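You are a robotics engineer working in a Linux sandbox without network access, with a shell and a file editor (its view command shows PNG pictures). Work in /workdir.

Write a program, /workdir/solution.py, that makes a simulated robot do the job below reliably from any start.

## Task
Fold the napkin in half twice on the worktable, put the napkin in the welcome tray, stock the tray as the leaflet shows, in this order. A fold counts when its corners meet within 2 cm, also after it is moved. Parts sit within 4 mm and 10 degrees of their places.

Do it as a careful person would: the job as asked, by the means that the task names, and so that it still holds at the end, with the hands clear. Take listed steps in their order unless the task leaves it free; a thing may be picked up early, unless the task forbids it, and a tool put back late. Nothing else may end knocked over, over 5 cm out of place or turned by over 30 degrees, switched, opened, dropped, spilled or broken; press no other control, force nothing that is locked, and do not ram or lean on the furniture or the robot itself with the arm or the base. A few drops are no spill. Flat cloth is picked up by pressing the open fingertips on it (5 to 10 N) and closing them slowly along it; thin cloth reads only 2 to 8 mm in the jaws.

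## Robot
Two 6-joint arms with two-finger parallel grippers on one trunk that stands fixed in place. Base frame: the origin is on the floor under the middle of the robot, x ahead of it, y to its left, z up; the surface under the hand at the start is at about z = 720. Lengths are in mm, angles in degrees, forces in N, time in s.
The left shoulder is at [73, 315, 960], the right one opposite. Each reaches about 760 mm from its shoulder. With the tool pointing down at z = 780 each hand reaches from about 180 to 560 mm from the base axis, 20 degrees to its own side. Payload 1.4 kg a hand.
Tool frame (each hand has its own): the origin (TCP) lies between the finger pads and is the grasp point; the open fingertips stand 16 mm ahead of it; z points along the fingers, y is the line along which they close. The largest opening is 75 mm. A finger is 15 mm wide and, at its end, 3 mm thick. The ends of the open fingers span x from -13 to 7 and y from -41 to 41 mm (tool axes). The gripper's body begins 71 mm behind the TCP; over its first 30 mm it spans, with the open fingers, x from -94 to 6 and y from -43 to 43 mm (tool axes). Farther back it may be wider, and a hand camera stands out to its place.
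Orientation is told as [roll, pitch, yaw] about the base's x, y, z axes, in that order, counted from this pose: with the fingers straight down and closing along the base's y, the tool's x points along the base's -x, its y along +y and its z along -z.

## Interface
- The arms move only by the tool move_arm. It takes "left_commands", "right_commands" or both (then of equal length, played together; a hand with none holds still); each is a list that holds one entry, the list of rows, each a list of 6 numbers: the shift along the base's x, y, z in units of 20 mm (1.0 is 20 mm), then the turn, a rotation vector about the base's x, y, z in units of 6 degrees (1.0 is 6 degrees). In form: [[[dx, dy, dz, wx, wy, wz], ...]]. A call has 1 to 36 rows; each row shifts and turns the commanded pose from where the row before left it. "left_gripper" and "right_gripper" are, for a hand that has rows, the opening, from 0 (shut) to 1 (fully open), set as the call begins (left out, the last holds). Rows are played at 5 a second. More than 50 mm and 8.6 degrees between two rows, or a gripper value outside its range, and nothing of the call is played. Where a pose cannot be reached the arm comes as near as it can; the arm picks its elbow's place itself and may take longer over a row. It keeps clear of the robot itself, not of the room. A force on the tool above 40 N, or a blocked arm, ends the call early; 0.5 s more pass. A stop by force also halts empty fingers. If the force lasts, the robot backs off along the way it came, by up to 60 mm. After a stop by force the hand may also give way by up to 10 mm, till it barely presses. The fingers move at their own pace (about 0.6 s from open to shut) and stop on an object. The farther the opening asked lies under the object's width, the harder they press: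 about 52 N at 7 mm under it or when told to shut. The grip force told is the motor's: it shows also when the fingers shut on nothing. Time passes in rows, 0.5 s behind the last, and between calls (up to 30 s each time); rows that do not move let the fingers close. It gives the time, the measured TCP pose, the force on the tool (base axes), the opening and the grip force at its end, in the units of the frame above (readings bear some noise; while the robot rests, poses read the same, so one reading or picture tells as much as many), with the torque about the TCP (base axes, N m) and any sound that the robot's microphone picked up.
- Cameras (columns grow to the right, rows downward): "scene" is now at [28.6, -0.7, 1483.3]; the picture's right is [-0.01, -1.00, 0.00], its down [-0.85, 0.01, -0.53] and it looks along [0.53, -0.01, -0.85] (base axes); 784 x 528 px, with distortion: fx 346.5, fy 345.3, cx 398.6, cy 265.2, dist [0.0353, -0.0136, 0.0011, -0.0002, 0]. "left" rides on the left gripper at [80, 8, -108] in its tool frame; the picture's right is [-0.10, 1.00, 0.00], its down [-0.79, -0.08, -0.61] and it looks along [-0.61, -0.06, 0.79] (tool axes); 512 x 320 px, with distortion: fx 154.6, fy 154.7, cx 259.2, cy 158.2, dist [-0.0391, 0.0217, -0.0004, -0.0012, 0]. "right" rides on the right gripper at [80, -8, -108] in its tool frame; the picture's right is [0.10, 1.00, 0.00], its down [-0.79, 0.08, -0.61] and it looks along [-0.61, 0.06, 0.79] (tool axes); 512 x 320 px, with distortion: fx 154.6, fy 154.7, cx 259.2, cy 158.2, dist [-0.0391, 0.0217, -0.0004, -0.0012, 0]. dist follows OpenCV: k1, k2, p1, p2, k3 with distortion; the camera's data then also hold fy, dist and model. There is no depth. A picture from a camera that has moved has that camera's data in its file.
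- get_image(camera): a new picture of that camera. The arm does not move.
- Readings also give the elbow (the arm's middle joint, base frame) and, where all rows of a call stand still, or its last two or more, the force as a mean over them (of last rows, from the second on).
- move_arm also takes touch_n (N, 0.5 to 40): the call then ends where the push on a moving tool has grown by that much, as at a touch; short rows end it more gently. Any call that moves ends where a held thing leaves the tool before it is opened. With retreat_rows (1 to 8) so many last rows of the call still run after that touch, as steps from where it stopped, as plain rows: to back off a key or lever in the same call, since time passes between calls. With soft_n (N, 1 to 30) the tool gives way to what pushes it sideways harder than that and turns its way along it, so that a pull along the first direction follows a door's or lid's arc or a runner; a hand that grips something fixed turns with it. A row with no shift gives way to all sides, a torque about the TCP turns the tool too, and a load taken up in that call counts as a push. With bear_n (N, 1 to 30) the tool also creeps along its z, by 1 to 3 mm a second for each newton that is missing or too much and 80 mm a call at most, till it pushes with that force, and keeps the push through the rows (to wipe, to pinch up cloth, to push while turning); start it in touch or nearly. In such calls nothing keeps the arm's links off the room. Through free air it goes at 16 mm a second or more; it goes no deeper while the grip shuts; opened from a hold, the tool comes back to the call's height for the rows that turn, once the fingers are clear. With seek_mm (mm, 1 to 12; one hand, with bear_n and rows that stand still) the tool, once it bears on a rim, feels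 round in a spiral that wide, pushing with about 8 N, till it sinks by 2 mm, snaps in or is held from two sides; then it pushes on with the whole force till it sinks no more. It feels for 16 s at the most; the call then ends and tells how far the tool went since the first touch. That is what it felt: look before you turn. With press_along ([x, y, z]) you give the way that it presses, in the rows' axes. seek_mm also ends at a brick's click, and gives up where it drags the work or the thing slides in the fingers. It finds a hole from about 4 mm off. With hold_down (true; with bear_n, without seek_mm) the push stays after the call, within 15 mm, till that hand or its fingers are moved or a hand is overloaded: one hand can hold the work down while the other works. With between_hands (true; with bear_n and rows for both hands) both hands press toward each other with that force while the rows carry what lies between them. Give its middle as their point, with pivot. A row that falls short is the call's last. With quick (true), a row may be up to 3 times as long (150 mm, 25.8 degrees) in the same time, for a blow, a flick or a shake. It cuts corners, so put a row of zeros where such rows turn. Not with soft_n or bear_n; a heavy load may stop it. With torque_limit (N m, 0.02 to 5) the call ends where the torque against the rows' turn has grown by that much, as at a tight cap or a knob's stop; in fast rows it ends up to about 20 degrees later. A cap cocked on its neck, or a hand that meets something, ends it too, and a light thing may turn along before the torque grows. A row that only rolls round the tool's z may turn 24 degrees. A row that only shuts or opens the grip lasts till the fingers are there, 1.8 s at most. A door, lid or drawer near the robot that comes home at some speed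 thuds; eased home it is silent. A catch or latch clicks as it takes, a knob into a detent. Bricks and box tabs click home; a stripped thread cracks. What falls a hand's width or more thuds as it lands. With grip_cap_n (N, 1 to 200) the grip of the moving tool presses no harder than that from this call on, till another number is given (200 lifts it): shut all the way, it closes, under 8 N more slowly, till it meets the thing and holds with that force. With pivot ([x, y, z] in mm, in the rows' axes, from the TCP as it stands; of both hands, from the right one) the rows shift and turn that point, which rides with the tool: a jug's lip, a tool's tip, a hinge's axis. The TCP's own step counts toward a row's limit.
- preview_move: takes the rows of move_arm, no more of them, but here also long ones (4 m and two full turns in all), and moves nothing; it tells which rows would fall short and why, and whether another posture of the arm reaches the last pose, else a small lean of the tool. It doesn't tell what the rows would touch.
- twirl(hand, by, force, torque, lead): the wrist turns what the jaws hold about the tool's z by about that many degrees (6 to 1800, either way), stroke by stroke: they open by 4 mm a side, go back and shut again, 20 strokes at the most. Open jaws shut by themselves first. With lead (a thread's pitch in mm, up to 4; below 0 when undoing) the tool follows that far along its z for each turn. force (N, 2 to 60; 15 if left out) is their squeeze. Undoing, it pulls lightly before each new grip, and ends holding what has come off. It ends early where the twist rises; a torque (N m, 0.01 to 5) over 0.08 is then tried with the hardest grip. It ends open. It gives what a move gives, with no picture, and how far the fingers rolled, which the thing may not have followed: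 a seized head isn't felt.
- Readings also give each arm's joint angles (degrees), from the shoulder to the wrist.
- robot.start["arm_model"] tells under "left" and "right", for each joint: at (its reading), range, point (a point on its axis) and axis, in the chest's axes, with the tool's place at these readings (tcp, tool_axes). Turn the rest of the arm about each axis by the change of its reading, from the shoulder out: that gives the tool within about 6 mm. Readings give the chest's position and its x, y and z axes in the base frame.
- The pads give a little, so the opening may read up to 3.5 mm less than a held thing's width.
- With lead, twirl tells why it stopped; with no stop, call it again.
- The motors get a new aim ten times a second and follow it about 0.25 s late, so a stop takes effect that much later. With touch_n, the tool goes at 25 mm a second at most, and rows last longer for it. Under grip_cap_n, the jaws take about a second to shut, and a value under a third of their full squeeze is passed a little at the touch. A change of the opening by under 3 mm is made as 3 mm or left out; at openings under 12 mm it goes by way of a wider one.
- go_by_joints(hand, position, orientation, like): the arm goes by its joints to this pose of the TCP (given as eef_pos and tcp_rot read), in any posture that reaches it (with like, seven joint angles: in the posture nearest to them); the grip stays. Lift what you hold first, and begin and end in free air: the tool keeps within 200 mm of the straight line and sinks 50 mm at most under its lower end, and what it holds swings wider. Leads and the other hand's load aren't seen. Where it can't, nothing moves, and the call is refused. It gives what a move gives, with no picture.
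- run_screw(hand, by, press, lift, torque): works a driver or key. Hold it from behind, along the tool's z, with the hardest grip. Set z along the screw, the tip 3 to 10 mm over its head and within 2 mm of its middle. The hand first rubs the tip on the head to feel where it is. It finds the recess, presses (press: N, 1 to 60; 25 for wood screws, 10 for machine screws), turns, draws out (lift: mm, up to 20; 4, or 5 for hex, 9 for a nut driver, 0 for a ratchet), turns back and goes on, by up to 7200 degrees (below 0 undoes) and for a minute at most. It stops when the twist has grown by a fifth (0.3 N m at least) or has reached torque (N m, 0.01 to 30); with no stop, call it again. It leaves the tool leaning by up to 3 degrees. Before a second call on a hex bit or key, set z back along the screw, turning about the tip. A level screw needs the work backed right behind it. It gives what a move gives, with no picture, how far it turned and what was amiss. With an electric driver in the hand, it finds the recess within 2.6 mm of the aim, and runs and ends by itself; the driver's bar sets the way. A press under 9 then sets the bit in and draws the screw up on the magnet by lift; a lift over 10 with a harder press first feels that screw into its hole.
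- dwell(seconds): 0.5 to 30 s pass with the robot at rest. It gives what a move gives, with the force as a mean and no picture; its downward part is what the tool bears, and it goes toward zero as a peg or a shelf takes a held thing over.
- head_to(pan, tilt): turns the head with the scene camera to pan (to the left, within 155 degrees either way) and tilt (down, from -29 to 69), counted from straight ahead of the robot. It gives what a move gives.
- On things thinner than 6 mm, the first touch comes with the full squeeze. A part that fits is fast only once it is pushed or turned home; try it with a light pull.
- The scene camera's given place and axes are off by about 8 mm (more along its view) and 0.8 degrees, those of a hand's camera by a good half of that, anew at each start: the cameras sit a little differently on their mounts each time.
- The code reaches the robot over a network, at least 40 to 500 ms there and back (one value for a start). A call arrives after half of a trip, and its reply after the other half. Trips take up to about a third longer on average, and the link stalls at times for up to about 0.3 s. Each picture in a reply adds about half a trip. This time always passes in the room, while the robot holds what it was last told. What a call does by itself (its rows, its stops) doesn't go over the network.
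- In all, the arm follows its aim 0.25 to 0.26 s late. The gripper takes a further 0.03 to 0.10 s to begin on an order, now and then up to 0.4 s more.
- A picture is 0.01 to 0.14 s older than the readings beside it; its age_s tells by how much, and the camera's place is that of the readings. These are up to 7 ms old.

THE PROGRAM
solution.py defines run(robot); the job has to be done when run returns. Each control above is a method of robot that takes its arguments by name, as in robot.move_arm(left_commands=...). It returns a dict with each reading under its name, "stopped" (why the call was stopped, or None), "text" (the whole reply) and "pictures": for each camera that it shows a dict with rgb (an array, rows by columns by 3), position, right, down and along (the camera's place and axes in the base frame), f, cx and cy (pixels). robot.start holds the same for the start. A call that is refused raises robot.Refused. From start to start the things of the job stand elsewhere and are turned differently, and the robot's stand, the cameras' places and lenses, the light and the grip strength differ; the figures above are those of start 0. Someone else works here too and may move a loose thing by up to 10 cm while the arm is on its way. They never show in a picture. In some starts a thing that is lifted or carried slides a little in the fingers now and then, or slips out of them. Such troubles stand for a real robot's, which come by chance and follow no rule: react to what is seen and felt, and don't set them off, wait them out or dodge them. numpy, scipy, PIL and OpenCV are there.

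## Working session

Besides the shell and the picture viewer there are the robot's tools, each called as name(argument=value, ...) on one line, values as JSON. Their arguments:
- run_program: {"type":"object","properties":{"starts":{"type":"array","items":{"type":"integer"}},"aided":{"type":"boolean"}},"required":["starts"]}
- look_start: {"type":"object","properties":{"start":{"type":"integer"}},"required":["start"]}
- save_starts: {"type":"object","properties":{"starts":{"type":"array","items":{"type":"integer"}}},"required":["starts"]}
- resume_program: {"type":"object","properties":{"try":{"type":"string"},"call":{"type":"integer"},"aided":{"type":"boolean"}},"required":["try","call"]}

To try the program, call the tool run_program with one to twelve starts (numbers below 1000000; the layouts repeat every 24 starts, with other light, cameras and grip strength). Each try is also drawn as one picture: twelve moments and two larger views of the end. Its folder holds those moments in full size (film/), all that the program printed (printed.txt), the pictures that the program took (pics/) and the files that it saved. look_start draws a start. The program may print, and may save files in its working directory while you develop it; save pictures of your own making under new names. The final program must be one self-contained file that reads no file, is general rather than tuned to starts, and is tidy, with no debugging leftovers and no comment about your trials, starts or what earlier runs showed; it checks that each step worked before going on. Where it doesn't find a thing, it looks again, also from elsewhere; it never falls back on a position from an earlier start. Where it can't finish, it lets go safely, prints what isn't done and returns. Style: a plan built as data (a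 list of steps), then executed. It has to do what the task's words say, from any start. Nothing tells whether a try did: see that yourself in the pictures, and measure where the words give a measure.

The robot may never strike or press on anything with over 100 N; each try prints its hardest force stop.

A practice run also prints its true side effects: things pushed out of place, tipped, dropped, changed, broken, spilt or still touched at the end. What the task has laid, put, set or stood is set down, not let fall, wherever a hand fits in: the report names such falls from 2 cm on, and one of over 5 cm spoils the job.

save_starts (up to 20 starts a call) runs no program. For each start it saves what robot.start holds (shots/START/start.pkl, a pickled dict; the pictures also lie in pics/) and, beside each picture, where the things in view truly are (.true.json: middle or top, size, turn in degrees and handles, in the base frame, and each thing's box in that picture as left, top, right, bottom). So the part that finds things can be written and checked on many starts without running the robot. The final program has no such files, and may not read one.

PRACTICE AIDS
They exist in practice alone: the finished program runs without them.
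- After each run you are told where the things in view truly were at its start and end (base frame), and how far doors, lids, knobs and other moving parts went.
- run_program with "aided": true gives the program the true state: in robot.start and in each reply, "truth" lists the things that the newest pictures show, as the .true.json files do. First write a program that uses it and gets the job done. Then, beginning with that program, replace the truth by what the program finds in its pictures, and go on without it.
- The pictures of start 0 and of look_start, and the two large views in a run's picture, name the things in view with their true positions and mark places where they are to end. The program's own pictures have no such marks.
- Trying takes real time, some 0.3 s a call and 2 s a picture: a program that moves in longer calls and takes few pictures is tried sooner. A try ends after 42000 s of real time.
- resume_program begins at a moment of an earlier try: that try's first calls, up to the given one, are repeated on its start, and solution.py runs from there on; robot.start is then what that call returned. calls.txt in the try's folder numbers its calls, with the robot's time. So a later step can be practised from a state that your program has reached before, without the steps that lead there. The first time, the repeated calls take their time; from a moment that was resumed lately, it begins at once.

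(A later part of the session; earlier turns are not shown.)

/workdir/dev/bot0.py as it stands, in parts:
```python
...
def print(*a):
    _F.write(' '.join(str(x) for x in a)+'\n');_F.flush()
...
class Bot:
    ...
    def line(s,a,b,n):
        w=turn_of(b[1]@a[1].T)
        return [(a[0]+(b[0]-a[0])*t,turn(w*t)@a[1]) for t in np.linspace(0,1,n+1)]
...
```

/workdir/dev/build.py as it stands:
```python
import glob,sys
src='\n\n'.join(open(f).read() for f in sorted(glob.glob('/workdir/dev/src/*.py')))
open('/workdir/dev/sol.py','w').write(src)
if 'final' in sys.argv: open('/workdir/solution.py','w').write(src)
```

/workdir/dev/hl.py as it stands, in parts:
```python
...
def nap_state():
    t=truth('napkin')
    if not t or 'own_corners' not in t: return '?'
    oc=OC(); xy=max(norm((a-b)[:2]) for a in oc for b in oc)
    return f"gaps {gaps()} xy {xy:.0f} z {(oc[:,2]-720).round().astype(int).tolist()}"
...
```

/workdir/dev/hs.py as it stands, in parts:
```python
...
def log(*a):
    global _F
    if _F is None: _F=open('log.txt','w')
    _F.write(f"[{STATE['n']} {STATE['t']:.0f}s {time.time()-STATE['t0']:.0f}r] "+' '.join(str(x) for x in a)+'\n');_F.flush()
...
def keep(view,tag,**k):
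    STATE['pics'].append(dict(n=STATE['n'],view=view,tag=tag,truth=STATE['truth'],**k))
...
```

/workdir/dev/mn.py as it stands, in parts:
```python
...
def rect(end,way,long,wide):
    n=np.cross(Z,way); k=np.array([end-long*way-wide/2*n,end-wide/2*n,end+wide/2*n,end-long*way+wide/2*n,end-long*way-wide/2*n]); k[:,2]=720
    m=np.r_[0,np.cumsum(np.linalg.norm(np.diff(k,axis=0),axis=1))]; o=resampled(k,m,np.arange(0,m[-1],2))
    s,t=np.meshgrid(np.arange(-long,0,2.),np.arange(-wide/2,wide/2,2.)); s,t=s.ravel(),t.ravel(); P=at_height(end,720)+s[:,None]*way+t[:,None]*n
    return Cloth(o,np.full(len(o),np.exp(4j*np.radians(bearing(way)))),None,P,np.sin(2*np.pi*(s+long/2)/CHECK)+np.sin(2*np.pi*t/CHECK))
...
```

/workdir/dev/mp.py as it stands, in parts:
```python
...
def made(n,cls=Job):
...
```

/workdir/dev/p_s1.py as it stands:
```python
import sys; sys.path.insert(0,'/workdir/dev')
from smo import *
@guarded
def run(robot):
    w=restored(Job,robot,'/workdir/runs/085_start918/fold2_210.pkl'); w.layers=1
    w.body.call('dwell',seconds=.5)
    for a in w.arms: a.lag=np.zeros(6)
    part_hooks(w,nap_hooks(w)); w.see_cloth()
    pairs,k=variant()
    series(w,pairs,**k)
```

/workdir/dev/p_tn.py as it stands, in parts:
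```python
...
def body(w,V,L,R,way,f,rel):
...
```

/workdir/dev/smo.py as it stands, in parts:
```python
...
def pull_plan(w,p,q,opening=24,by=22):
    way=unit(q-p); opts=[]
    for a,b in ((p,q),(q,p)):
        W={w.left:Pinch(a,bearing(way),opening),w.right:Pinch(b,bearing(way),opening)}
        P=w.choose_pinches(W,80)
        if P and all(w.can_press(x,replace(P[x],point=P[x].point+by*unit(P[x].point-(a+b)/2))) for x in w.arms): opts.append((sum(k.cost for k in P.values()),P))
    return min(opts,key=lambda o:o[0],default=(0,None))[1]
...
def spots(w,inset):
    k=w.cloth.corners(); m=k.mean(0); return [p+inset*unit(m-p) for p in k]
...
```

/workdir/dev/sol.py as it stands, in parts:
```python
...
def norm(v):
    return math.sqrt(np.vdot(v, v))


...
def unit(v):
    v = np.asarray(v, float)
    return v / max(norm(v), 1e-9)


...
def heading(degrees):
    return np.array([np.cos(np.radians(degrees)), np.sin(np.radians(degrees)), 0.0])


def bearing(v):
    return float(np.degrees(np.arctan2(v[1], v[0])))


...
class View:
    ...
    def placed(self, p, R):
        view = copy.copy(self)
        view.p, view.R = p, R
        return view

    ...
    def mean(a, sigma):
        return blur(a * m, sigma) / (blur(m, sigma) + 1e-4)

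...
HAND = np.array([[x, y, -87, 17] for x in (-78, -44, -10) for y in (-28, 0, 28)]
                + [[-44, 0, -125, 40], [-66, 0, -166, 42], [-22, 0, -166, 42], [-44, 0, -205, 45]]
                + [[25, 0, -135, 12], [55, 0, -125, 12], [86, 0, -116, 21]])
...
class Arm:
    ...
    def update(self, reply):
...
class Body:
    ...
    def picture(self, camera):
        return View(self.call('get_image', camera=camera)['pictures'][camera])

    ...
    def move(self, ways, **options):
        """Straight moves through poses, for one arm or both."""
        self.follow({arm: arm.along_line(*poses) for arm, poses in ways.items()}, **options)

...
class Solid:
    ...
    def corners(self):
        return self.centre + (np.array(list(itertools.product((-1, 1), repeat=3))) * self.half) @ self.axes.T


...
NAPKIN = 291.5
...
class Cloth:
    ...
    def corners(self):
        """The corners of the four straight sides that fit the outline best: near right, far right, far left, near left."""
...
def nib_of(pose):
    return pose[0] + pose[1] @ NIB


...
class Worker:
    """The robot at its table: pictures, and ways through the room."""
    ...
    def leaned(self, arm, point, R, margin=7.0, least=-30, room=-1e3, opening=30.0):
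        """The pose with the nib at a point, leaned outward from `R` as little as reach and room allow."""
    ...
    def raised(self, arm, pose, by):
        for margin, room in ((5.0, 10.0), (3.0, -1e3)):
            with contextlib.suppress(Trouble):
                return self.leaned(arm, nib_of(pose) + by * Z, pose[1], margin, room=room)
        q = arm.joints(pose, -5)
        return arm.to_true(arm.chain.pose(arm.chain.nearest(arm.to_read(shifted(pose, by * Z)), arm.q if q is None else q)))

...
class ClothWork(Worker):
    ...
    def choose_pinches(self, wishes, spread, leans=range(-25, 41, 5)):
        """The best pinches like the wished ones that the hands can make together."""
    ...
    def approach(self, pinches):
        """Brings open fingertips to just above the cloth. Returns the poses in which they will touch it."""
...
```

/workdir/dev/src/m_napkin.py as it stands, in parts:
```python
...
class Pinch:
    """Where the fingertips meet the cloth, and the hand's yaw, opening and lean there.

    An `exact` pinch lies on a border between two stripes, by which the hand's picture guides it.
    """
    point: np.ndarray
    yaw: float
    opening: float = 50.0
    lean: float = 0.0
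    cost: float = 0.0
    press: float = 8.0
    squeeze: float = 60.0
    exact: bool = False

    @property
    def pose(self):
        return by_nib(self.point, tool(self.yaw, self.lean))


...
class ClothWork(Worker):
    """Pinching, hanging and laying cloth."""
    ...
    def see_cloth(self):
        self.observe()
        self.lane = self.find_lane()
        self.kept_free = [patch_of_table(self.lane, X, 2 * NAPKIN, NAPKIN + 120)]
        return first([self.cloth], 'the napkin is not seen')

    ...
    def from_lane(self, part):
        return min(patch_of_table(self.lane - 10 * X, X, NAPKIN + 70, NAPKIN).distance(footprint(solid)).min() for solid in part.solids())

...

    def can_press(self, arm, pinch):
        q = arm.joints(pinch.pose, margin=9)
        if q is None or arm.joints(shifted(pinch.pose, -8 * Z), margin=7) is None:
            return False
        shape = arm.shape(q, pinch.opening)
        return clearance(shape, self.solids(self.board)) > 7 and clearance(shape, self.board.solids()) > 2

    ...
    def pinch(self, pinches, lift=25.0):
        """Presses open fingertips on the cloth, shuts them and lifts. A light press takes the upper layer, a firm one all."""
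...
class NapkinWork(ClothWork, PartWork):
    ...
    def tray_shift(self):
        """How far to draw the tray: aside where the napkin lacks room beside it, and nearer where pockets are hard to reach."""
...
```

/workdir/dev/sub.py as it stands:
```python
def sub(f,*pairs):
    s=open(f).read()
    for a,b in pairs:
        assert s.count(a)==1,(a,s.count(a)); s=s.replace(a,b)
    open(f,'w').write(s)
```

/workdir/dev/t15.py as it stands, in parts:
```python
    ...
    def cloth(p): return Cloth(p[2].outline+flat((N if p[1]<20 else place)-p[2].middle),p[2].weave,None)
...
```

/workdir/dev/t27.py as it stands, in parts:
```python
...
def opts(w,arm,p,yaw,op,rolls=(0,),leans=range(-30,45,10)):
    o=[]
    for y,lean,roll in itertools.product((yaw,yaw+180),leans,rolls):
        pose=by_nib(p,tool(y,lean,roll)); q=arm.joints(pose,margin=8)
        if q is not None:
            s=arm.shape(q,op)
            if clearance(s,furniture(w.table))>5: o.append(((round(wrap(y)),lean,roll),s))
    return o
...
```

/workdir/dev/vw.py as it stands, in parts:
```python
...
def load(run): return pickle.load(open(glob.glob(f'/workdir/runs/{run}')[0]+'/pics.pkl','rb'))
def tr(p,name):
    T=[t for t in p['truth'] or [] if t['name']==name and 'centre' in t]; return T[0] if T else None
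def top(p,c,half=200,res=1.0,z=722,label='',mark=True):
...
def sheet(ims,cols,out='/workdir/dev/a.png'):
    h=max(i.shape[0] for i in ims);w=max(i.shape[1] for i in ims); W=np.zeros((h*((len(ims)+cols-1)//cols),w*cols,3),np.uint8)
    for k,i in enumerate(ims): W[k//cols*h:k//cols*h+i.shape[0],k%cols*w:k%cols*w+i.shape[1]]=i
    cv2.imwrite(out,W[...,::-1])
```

```bash
cd /workdir/dev; python - <<'E'
from sub import sub
sub('src/m_napkin.py',('''    exact: bool = False
''','''    exact: bool = False
    slide: np.ndarray = None
'''),('''    def can_press(self, arm, pinch):
''','''    def can_press(self, arm, pinch):
        if pinch.slide is not None and not self.can_press(arm, replace(pinch, point=pinch.point + pinch.slide, slide=None)):
            return False
'''))
sub('smo.py',("W={w.left:Pinch(a,bearing(way),opening),w.right:Pinch(b,bearing(way),opening)}","W={w.left:Pinch(a,bearing(way),opening,slide=by*unit(a-b)),w.right:Pinch(b,bearing(way),opening,slide=by*unit(b-a))}"),
("if P and all(w.can_press(x,replace(P[x],point=P[x].point+by*unit(P[x].point-(a+b)/2))) for x in w.arms):","if P:"))
E
python build.py; cat > t139.py <<'E'
from mn import *
import smo,hl; Worker.observe=hl._obs; ClothWork.see_cloth=hl._see
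def f(n):
    w,m=made(n,Job); w.tray=replace(w.tray,centre=w.tray.centre+w.tray_shift()); w.see_cloth(); w.loose=[p for p in w.loose if w.from_lane(p)>16]; w.cloth=rect(w.lane+140*X,X,280,280)
    S=smo.spots(w,32); r=f'{n} {w.lane[:2]}'
    for i,j in [(0,2),(1,3),(0,1),(2,3),(1,2),(0,3)]:
        P=smo.pull_plan(w,S[i],S[j]); r+=f' {i}{j}:'+(','.join(str(p.lean) for p in P.values()) if P else '-')
    return r
with Pool(2) as P:
    for r in P.imap(f,range(24)): print(r)
E
python t139.py
```

```text
0 [428.  52.] 02:10,0 13:0,25 01:20,20 23:15,25 12:0,20 03:15,15
1 [428. -40.] 02:20,0 13:0,10 01:10,30 23:20,20 12:20,0 03:15,15
2 [478.  88.] 02:25,0 13:0,35 01:30,35 23:25,30 12:20,35 03:0,15
3 [428.   8.] 02:15,0 13:0,15 01:20,20 23:15,0 12:10,15 03:15,15
4 [478. -40.] 02:30,0 13:0,25 01:20,25 23:30,15 12:25,25 03:0,15
5 [428.  32.] 02:10,0 13:0,20 01:20,20 23:30,5 12:5,15 03:15,15
6 [484.  64.] 02:30,0 13:0,35 01:30,35 23:25,25 12:35,35 03:0,15
7 [478. -96.] 02:35,0 13:0,25 01:30,25 23:35,30 12:30,25 03:0,15
8 [428. -88.] 02:30,0 13:0,10 01:25,10 23:25,5 12:25,0 03:0,15
9 [478. -76.] 02:35,0 13:0,25 01:30,25 23:35,30 12:30,25 03:0,15
10 [478.   0.] 02:30,0 13:0,30 01:25,30 23:30,25 12:25,30 03:15,0
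11 [437. -24.] 02:20,0 13:0,15 01:20,20 23:20,0 12:20,10 03:15,15
12 [478. 112.] 02:25,0 13:0,40 01:30,40 23:20,35 12:20,35 03:0,15
13 [425.  24.] 02:10,0 13:0,20 01:20,20 23:30,10 12:5,15 03:15,15
14 [420.   4.] 02:10,0 13:0,15 01:25,15 23:30,10 12:5,10 03:15,15
15 [478. -32.] 02:30,0 13:0,25 01:20,25 23:30,25 12:25,25 03:0,15
16 [420.   0.] 02:15,0 13:0,15 01:25,15 23:15,25 12:5,5 03:15,15
17 [428. 120.] 02:5,0 13:0,30 01:30,5 23:10,30 12:0,30 03:15,0
18 [428.  56.] 02:10,0 13:0,25 01:20,20 23:30,15 12:0,20 03:15,15
19 [490.  20.] 02:30,0 13:0,35 01:25,30 23:30,20 12:25,30 03:15,0
20 [476. -80.] 02:35,0 13:0,25 01:30,25 23:35,30 12:30,25 03:0,15
21 [428.  96.] 02:10,0 13:0,30 01:5,25 23:10,25 12:0,25 03:15,0
22 [478.   0.] 02:30,0 13:0,30 01:25,30 23:30,25 12:30,30 03:0,15
23 [428.   0.] 02:15,0 13:0,15 01:20,20 23:20,20 12:10,10 03:15,15
```

resume_program(try="085_start918", call=124, aided=true)

```text
start 918: the program ran to its end; ended at 417 s after 36 calls; force stops 0; side effects: welcome napkin is still touched; picture: runs/086_start918/film.png
truly, at the start (base frame, mm): napkin middle [507.0, 40.0, 742.0], its own corners [[512.0, 38.0, 720.0], [553.0, -40.0, 725.0], [451.0, 6.0, 721.0], [514.0, 132.0, 721.0]], 20% lying open; worktable top [710.0, -5.0, 720.0], turned -90.0 degrees; welcome tray top [526.0, -356.0, 726.0], turned 30.0 degrees; welcome tray middle [494.0, -302.0, 734.0], turned 30.0 degrees; schnapps flask middle [604.0, 418.0, 790.0], turned 39.0 degrees; cranberry jam jar middle [688.0, 304.0, 740.0], turned 89.0 degrees; apricot jam jar middle [392.0, 195.0, 740.0], turned 7.0 degrees; little honey jar middle [530.0, 292.0, 753.0], turned -86.0 degrees; pewter cup middle [525.0, 372.0, 751.0], turned -86.0 degrees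; pewter cup middle [357.0, 353.0, 751.0], turned 159.0 degrees; souvenir cow bell middle [441.0, 409.0, 757.0], turned -107.0 degrees; wooden heart middle [313.0, 444.0, 729.0], turned 37.0 degrees; pantry board middle [493.0, 330.0, 724.0], turned -86.0 degrees
truly, at the end (base frame, mm): napkin middle [474.0, 55.0, 722.0], its own corners [[616.0, -102.0, 724.0], [325.0, -63.0, 721.0], [338.0, 206.0, 736.0], [626.0, 190.0, 721.0]], 95% lying open; worktable top [710.0, -5.0, 720.0], turned -90.0 degrees; welcome tray top [535.0, -376.0, 726.0], turned 31.0 degrees; welcome tray middle [502.0, -322.0, 734.0], turned 31.0 degrees; schnapps flask middle [604.0, 418.0, 790.0], turned 39.0 degrees; cranberry jam jar middle [688.0, 304.0, 740.0], turned 89.0 degrees; apricot jam jar middle [413.0, 497.0, 744.0], turned 95.0 degrees; little honey jar middle [530.0, 292.0, 753.0], turned -86.0 degrees; pewter cup middle [525.0, 372.0, 751.0], turned -86.0 degrees; pewter cup middle [357.0, 353.0, 751.0], turned 159.0 degrees; souvenir cow bell middle [441.0, 409.0, 757.0], turned -107.0 degrees; wooden heart middle [313.0, 444.0, 729.0], turned 37.0 degrees; welcome tray leaflet middle [852.0, -76.0, 853.0], turned -96.0 degrees; pantry board middle [493.0, 330.0, 724.0], turned -86.0 degrees
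EXC arm: arm.along_line(*poses) for arm, poses in ways.items()}, **options)
                      ~~~~~~~~~~~~~~^^^^^^^^
  File "/workdir/dev/sol.py", line 579, in along_line
    raise Trouble(f'the {self.name} hand cannot reach {b[0].round()}')
sol.Trouble: the right hand cannot reach [633. -93. 734.]
```

```bash
cd /workdir/dev; grep -E "PULL|CLOTH|at pull|stopped" ../runs/086_start918/log.txt | cut -c1-200; cat > t140.py <<'E'
from vw import *
ims=[]
for r in sys.argv[1:]:
  for p in load(r):
    if p['tag']=='scene' and p.get('seen'):
        c=p['cloth'].middle; im=top(p,c,185,1.0,723,f"{r[-3:]} {p['n']} {p['cloth'].area/NAPKIN**2:.2f} {tr(p,'napkin')['lies_open']}")
        f=lambda k:(int((c[1]+185-k[1])),int((c[0]+185-k[0])))
        for q in p.get('pinches',[]):
            y=heading(q.yaw+90)*q.opening/2; cv2.line(im,f(q.point-y),f(q.point+y),(0,160,0),2)
        ims.append(im)
sheet(ims,4)
E
python t140.py 086_start918
```

```text
[2 336s 636r] CLOTH area 0.89 sides [265. 263. 298. 279.] blunt [4. 2. 8. 4.] gaps [278, 278, 252, 294, 397, 380] xy 397 z [5, 5, 21, 2]
[2 336s 636r] PULL 0 2 32 {'F': 10, 'by': 40} [(array([592., 156., 720.]), 43, 25), (array([364., -56., 720.]), 43, 0)]
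[10 355s 673r]   PULLED l lean 25 moved 24 z 1 F [-8.4 -1.7 12.1] r lean 0 moved 19 z 2 F [3.6 4.7 8.1]
[11 355s 676r]   at pull gaps [289, 291, 275, 296, 396, 417] xy 417 z [2, 1, 17, 11]
[15 365s 692r] CLOTH area 0.94 sides [277. 278. 289. 287.] blunt [6. 6. 1. 3.] gaps [291, 284, 267, 292, 390, 411] xy 411 z [5, 1, 18, 3]
[15 365s 692r] PULL 1 3 32 {'F': 10, 'by': 40} [(array([366., 168., 720.]), -48, 0), (array([582., -74., 720.]), -28, 30)]
[22 382s 717r]   PULLED l lean 0 moved 18 z 2 F [ 2.7 -3.9  8.7] r lean 30 moved 22 z -4 F [-8.7 -1.1 11.1]
[23 382s 718r]   at pull gaps [296, 291, 276, 295, 422, 396] xy 421 z [2, 1, 18, 2]
[27 393s 733r] CLOTH area 0.96 sides [282. 279. 292. 286.] blunt [5. 6. 2. 1.] gaps [294, 289, 270, 293, 416, 393] xy 416 z [4, 1, 16, 1]
[27 393s 733r] PULL 0 1 32 {'F': 10, 'by': 40} [(array([361., -61., 720.]), 3, 15), (array([594., -88., 720.]), 23, 25)]
```

View /workdir/dev/a.png

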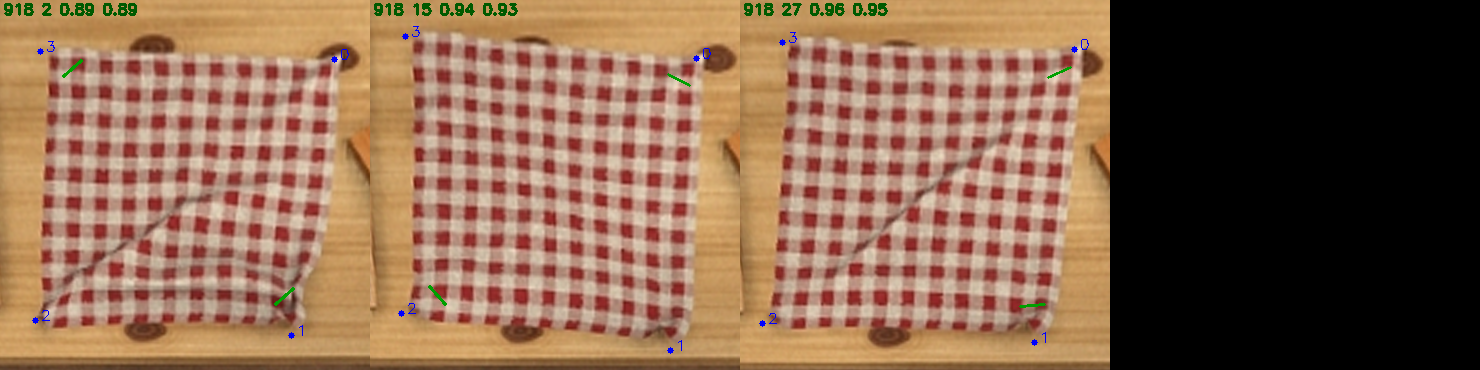

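```bash
cd /workdir/dev; cat > smo.py <<'E'
from hl import *
def pull_plan(w,p,q,opening=24,by=22):
    way=unit(q-p); opts=[]
    for a,b in ((p,q),(q,p)):
        W={w.left:Pinch(a,bearing(way),opening,slide=by*unit(a-b)),w.right:Pinch(b,bearing(way),opening,slide=by*unit(b-a))}
        P=w.choose_pinches(W,40) or w.choose_pinches(W,80)
        if P: opts.append((sum(k.cost for k in P.values()),P))
    return min(opts,key=lambda o:o[0],default=(0,None))[1]
def pull(w,P,F=10,phases=((30,10,0),),pace=8):
    poses=w.approach(P); way=unit(P[w.left].point-P[w.right].point)
    w.body.move({a:[p] for a,p in poses.items()},pace=8,rest=3,push=dict.fromkeys(P,-F*Z),pressing=True)
    n0={a:nib_of(a.pose) for a in P}
    for by,f,z in phases:
        w.body.move({a:[w.leaned(a,n0[a]+a.side*by*way+z*Z,p[1],3.0)] for a,p in poses.items()},pace=pace,rest=2,bear=-f*Z)
        log('  PULLED',by,f,*[f'{a.name[0]} lean {P[a].lean} moved {(nib_of(a.pose)-n0[a])@way*a.side:.0f} side {(nib_of(a.pose)-n0[a])@np.cross(Z,way):.0f} z {(nib_of(a.pose)-n0[a])[2]:.1f} F {a.force}' for a in P])
        keep(w.body.picture('scene').placed(w.head.p,w.head.R),'stage',stage='pulled'); log('  at pull',nap_state())
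    w.body.move({a:[w.raised(a,a.pose,25),w.raised(a,a.pose,60)] for a in P},pace=15,rest=0)
def spots(w,inset):
    k=w.cloth.corners(); m=k.mean(0); return [p+inset*unit(m-p) for p in k]
def series(w,pairs,inset=32,opening=24,**k):
    for i,j in pairs:
        S=spots(w,inset); P=pull_plan(w,S[i],S[j],opening,inset+10); log('PULL',i,j,inset,k,P and [(p.point.round(),round(p.yaw),p.lean) for p in P.values()])
        if P:
            [p for p in STATE['pics'] if p['tag']=='scene'][-1].update(pinches=list(P.values()))
            pull(w,P,**k); w.see_cloth()
E
echo "([(0,2),(1,3),(0,3),(1,2)],dict(F=8,inset=42,opening=14,phases=((28,8,0),(80,2,0))))" > variants.txt
```

```text
(no output)
```

resume_program(try="085_start918", call=124, aided=true)

```text
start 918: the program ran to its end; ended at 367 s after 16 calls; force stops 0; side effects: none; picture: runs/087_start918/film.png
truly, at the start (base frame, mm): napkin middle [507.0, 40.0, 742.0], its own corners [[512.0, 38.0, 720.0], [553.0, -40.0, 725.0], [451.0, 6.0, 721.0], [514.0, 132.0, 721.0]], 20% lying open; worktable top [710.0, -5.0, 720.0], turned -90.0 degrees; welcome tray top [526.0, -356.0, 726.0], turned 30.0 degrees; welcome tray middle [494.0, -302.0, 734.0], turned 30.0 degrees; schnapps flask middle [604.0, 418.0, 790.0], turned 39.0 degrees; cranberry jam jar middle [688.0, 304.0, 740.0], turned 89.0 degrees; apricot jam jar middle [392.0, 195.0, 740.0], turned 7.0 degrees; little honey jar middle [530.0, 292.0, 753.0], turned -86.0 degrees; pewter cup middle [525.0, 372.0, 751.0], turned -86.0 degrees; pewter cup middle [357.0, 353.0, 751.0], turned 159.0 degrees; souvenir cow bell middle [441.0, 409.0, 757.0], turned -107.0 degrees; wooden heart middle [313.0, 444.0, 729.0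], turned 37.0 degrees; pantry board middle [493.0, 330.0, 724.0], turned -86.0 degrees
truly, at the end (base frame, mm): napkin middle [506.0, 93.0, 721.0], its own corners [[632.0, -55.0, 726.0], [347.0, -35.0, 721.0], [383.0, 226.0, 740.0], [667.0, 232.0, 721.0]], 91% lying open; worktable top [710.0, -5.0, 720.0], turned -90.0 degrees; welcome tray top [535.0, -376.0, 726.0], turned 31.0 degrees; welcome tray middle [502.0, -322.0, 734.0], turned 31.0 degrees; schnapps flask middle [604.0, 418.0, 790.0], turned 39.0 degrees; cranberry jam jar middle [688.0, 304.0, 740.0], turned 89.0 degrees; apricot jam jar middle [413.0, 497.0, 744.0], turned 95.0 degrees; little honey jar middle [530.0, 292.0, 753.0], turned -86.0 degrees; pewter cup middle [525.0, 372.0, 751.0], turned -86.0 degrees; pewter cup middle [357.0, 353.0, 751.0], turned 159.0 degrees; souvenir cow bell middle [441.0, 409.0, 757.0], turned -107.0 degrees; wooden heart middle [313.0, 444.0, 729.0], turned 37.0 degrees
```

```bash
cd /workdir/dev; grep -E "PULL|CLOTH|at pull|stopped" ../runs/087_start918/log.txt | cut -c1-200;python t140.py 087_start918
```

```text
[2 336s 4r] CLOTH area 0.89 sides [266. 263. 298. 279.] blunt [5. 3. 7. 4.] gaps [278, 278, 252, 294, 397, 380] xy 397 z [5, 5, 21, 2]
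[2 336s 5r] PULL 0 2 42 {'F': 8, 'phases': ((28, 8, 0), (80, 2, 0))} [(array([585., 149., 720.]), 43, 30), (array([372., -49., 720.]), 43, 15)]
[9 353s 40r]   PULLED 28 8 l lean 30 moved 17 side -3 z 0.2 F [-8.9  1.5  9.1] r lean 15 moved 16 side -1 z 1.1 F [3.7 4.  3.6]
[10 353s 42r]   at pull gaps [287, 289, 269, 296, 395, 410] xy 410 z [4, 3, 19, 1]
[11 357s 59r]   PULLED 80 2 l lean 30 moved 79 side -2 z 3.0 F [-8.4  0.4  5.1] r lean 15 moved 73 side -0 z 1.1 F [ 2.4  2.4 -1. ]
[12 357s 61r]   at pull gaps [286, 287, 264, 289, 376, 418] xy 418 z [6, 1, 20, 1]
[16 366s 73r] CLOTH area 0.91 sides [267. 270. 290. 287.] blunt [2. 2. 1. 8.] gaps [286, 285, 264, 289, 376, 417] xy 417 z [6, 1, 20, 1]
[16 366s 74r] PULL 1 3 42 {'F': 8, 'phases': ((28, 8, 0), (80, 2, 0))} None
[16 366s 75r] PULL 0 3 42 {'F': 8, 'phases': ((28, 8, 0), (80, 2, 0))} None
[16 366s 75r] PULL 1 2 42 {'F': 8, 'phases': ((28, 8, 0), (80, 2, 0))} None
```

View /workdir/dev/a.png

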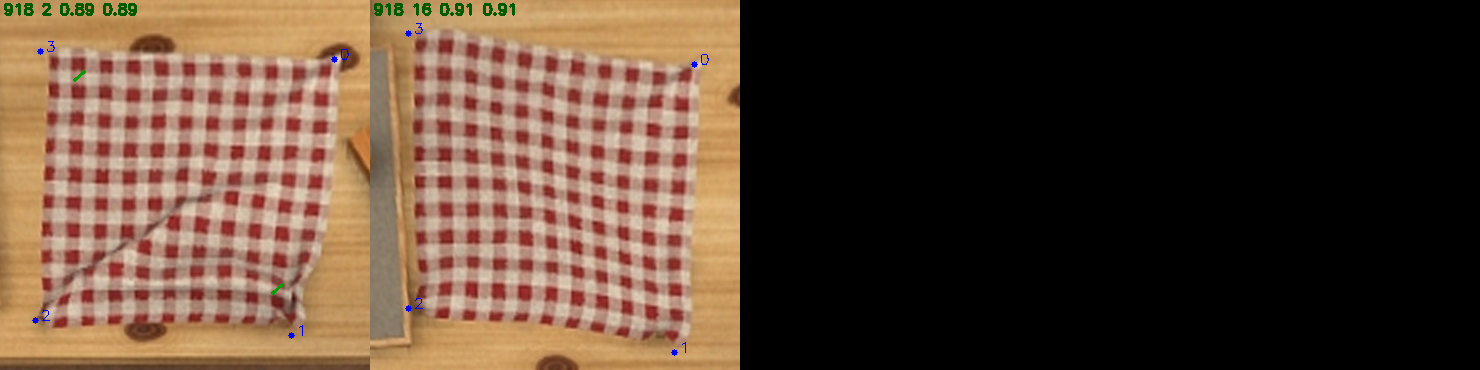

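```bash
cd /workdir/dev; cat > smo.py <<'E'
from hl import *
def pull_plan(w,p,q,opening=24,by=22):
    way=unit(q-p); opts=[]
    for a,b in ((p,q),(q,p)):
        W={w.left:Pinch(a,bearing(way),opening,slide=by*unit(a-b)),w.right:Pinch(b,bearing(way),opening,slide=by*unit(b-a))}
        P=w.choose_pinches(W,80)
        if P: opts.append((sum(k.cost for k in P.values()),P))
    return min(opts,key=lambda o:o[0],default=(0,None))[1]
def pull(w,P,by,F=8,skim=0,pace=8):
    way=unit(P[w.left].point-P[w.right].point)
    poses=w.approach({a:replace(p,point=p.point-a.side*skim*way) for a,p in P.items()})
    at=lambda a,d,z:w.leaned(a,P[a].point+a.side*d*way+z*Z,poses[a][1],3.0)
    if skim:
        w.body.move({a:[at(a,-skim,5),at(a,0,4)] for a in P},pace=6,rest=0); log('  skim',*[nib_of(a.pose)-P[a].point for a in P])
    w.body.move({a:[at(a,0,-1)] for a in P},pace=8,rest=3,push=dict.fromkeys(P,-F*Z),pressing=True)
    n0={a:nib_of(a.pose) for a in P}; log('  pressed',*[n0[a]-P[a].point for a in P])
    w.body.move({a:[w.leaned(a,n0[a]+a.side*by*way,p[1],3.0)] for a,p in poses.items()},pace=pace,rest=2,bear=-F*Z)
    log('  PULLED',round(by),*[f'{a.name[0]} lean {P[a].lean} moved {(nib_of(a.pose)-n0[a])@way*a.side:.0f} side {(nib_of(a.pose)-n0[a])@np.cross(Z,way):.0f} z {(nib_of(a.pose)-n0[a])[2]:.1f} F {a.force}' for a in P])
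    w.body.move({a:[w.raised(a,a.pose,25),w.raised(a,a.pose,60)] for a in P},pace=15,rest=0)
def spots(w,inset):
    k=w.cloth.corners(); m=k.mean(0); return [p+inset*unit(m-p) for p in k]
def series(w,pairs,inset=15,opening=10,extra=16,**k):
    for i,j in pairs:
        diag=(i-j)%2==0; C=w.cloth.corners(); lack=max(NAPKIN*(2**.5 if diag else 1)-norm(C[i]-C[j]),0); by=lack/2+(11 if diag else extra)
        S=spots(w,30 if diag else inset); P=pull_plan(w,S[i],S[j],opening,by-5); log('PULL',i,j,f'lack {lack:.0f}',P and [(p.point.round(),round(p.yaw),p.lean) for p in P.values()])
        if P:
            [p for p in STATE['pics'] if p['tag']=='scene'][-1].update(pinches=list(P.values()))
            pull(w,P,by,**({} if diag else k)); w.see_cloth()
E
echo "([(0,2),(0,3),(0,1),(2,3),(1,2)],dict(F=8,skim=20))" > variants.txt
```

```text
(no output)
```

resume_program(try="085_start918", call=124, aided=true)

```text
start 918: the program ran to its end; ended at 529 s after 85 calls; force stops 0; side effects: none; picture: runs/088_start918/film.png
truly, at the start (base frame, mm): napkin middle [507.0, 40.0, 742.0], its own corners [[512.0, 38.0, 720.0], [553.0, -40.0, 725.0], [451.0, 6.0, 721.0], [514.0, 132.0, 721.0]], 20% lying open; worktable top [710.0, -5.0, 720.0], turned -90.0 degrees; welcome tray top [526.0, -356.0, 726.0], turned 30.0 degrees; welcome tray middle [494.0, -302.0, 734.0], turned 30.0 degrees; schnapps flask middle [604.0, 418.0, 790.0], turned 39.0 degrees; cranberry jam jar middle [688.0, 304.0, 740.0], turned 89.0 degrees; apricot jam jar middle [392.0, 195.0, 740.0], turned 7.0 degrees; little honey jar middle [530.0, 292.0, 753.0], turned -86.0 degrees; pewter cup middle [525.0, 372.0, 751.0], turned -86.0 degrees; pewter cup middle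 [357.0, 353.0, 751.0], turned 159.0 degrees; souvenir cow bell middle [441.0, 409.0, 757.0], turned -107.0 degrees; wooden heart middle [313.0, 444.0, 729.0], turned 37.0 degrees; pantry board middle [493.0, 330.0, 724.0], turned -86.0 degrees
truly, at the end (base frame, mm): napkin middle [462.0, 43.0, 722.0], its own corners [[590.0, -111.0, 723.0], [312.0, -75.0, 721.0], [327.0, 194.0, 729.0], [620.0, 182.0, 721.0]], 94% lying open; worktable top [710.0, -5.0, 720.0], turned -90.0 degrees; welcome tray top [535.0, -376.0, 726.0], turned 31.0 degrees; welcome tray middle [502.0, -322.0, 734.0], turned 31.0 degrees; schnapps flask middle [604.0, 418.0, 790.0], turned 39.0 degrees; cranberry jam jar middle [688.0, 304.0, 740.0], turned 89.0 degrees; apricot jam jar middle [413.0, 497.0, 744.0], turned 95.0 degrees; little honey jar middle [530.0, 292.0, 753.0], turned -86.0 degrees; pewter cup middle [525.0, 372.0, 751.0], turned -86.0 degrees; pewter cup middle [357.0, 353.0, 751.0], turned 159.0 degrees; souvenir cow bell middle [441.0, 409.0, 757.0], turned -107.0 degrees; wooden heart middle [313.0, 444.0, 729.0], turned 37.0 degrees
```

```bash
cd /workdir/dev; grep -E "PULL|CLOTH|skim|pressed|stopped" ../runs/088_start918/log.txt | cut -c1-170;python t140.py 088_start918
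```

```text
[2 336s 4r] CLOTH area 0.89 sides [266. 263. 298. 279.] blunt [5. 3. 7. 4.] gaps [278, 278, 252, 294, 397, 380] xy 397 z [5, 5, 21, 2]
[2 336s 4r] VARIANT ([(0,2),(0,3),(0,1),(2,3),(1,2)],dict(F=8,skim=20))
[2 336s 4r] PULL 0 2 lack 37 [(array([593., 157., 720.]), 33, 25), (array([363., -58., 720.]), 43, 0)]
[10 354s 34r]   pressed [-1.8  1.7  0.2] [0.2 1.5 0.4]
[11 357s 42r]   PULLED 30 l lean 25 moved 17 side -3 z 0.3 F [-8.3  0.6 11.7] r lean 0 moved 16 side -1 z 1.4 F [4.1 2.7 5.6]
[15 366s 55r] CLOTH area 0.97 sides [286. 278. 294. 290.] blunt [ 7. 10.  2.  2.] gaps [291, 287, 268, 295, 400, 406] xy 406 z [5, 1, 19, 4]
[15 366s 55r] PULL 0 3 lack 5 [(array([348., 185., 720.]), -93, 0), (array([333., -80., 720.]), 87, 15)]
[24 387s 84r]   skim [ 0.2 -1.5  4.4] [1.6 0.8 3.9]
[25 388s 89r]   pressed [ 0.7 -0.6  1.5] [-0.9  2.2  1.2]
[26 390s 96r]   PULLED 19 l lean 0 moved 7 side -3 z 0.9 F [ 0.8 -5.3  5.6] r lean 15 moved 4 side -3 z 1.2 F [0.9 5.4 5.7]
[30 401s 111r] CLOTH area 0.97 sides [289. 277. 288. 293.] blunt [ 4. 12.  1.  2.] gaps [290, 293, 277, 290, 408, 405] xy 408 z [5, 1, 9, 4]
[30 401s 111r] PULL 0 1 lack 14 [(array([336., -87., 720.]), -31, 15), (array([592., -94., 720.]), -1, 25)]
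[33 413s 121r]    stopped stopped in row 1 (left hand): the arm was blocked (forearm on the other arm); the commanded pose is now the measured one
[48 438s 152r]   skim [ 15.2 -18.4   1.9] [-11.5  21.1   4.3]
[49 440s 157r]   pressed [ 6.9 -5.7 -0.5] [-4.7  6.6 -0.6]
[50 442s 161r]   PULLED 23 l lean 15 moved 4 side 1 z 0.2 F [ 6.1 -2.7  7.3] r lean 25 moved 2 side -1 z -0.9 F [-9.7 -2.4 12.9]
[56 455s 174r] CLOTH area 0.96 sides [278. 280. 292. 290.] blunt [2. 7. 2. 3.] gaps [287, 293, 267, 296, 403, 405] xy 405 z [4, 1, 10, 4]
[56 455s 175r] PULL 2 3 lack 1 [(array([615., 167., 720.]), -1, 40), (array([346., 170., 720.]), 9, 20)]
[65 480s 198r]   skim [ 5.8 -0.9  8.3] [10.9  5.4  8.3]
[66 482s 202r]   pressed [ 2.2 -0.8  0.1] [7.8 4.9 5.1]
[67 484s 207r]   PULLED 17 l lean 40 moved 10 side -0 z 0.1 F [-10.4   2.2  13.1] r lean 20 moved 1 side -0 z -0.9 F [ 0.1 -4.6  8.9]
[71 495s 220r] CLOTH area 0.95 sides [278. 275. 289. 292.] blunt [1. 7. 2. 2.] gaps [284, 294, 269, 294, 403, 403] xy 403 z [4, 1, 9, 1]
[71 495s 220r] PULL 1 2 lack 2 [(array([609., 169., 720.]), 46, 30), (array([591., -98., 720.]), 76, 25)]
[79 514s 240r]   skim [ 0.5 -8.4  4.2] [5.5 9.7 5. ]
[80 516s 244r]   pressed [-0.3 -6.4  0.8] [3.3 5.9 1.7]
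[81 518s 249r]   PULLED 17 l lean 30 moved 1 side -1 z 1.2 F [ 3.7 -6.3 10.4] r lean 25 moved 2 side 1 z -0.2 F [2.9 4.8 4.9]
[85 529s 261r] CLOTH area 0.94 sides [278. 268. 293. 295.] blunt [3. 5. 1. 4.] gaps [280, 293, 270, 295, 403, 401] xy 403 z [3, 1, 9, 1]
```

View /workdir/dev/a.png

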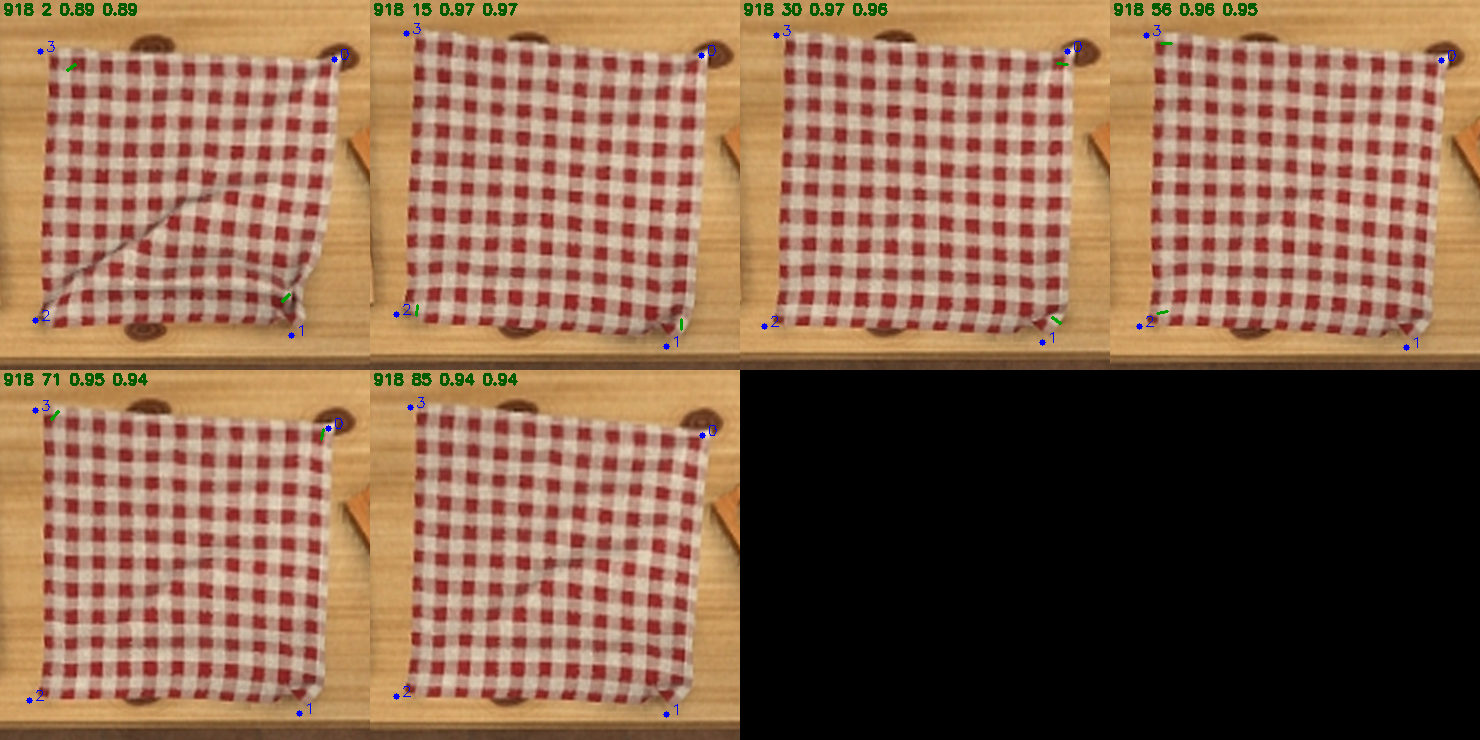

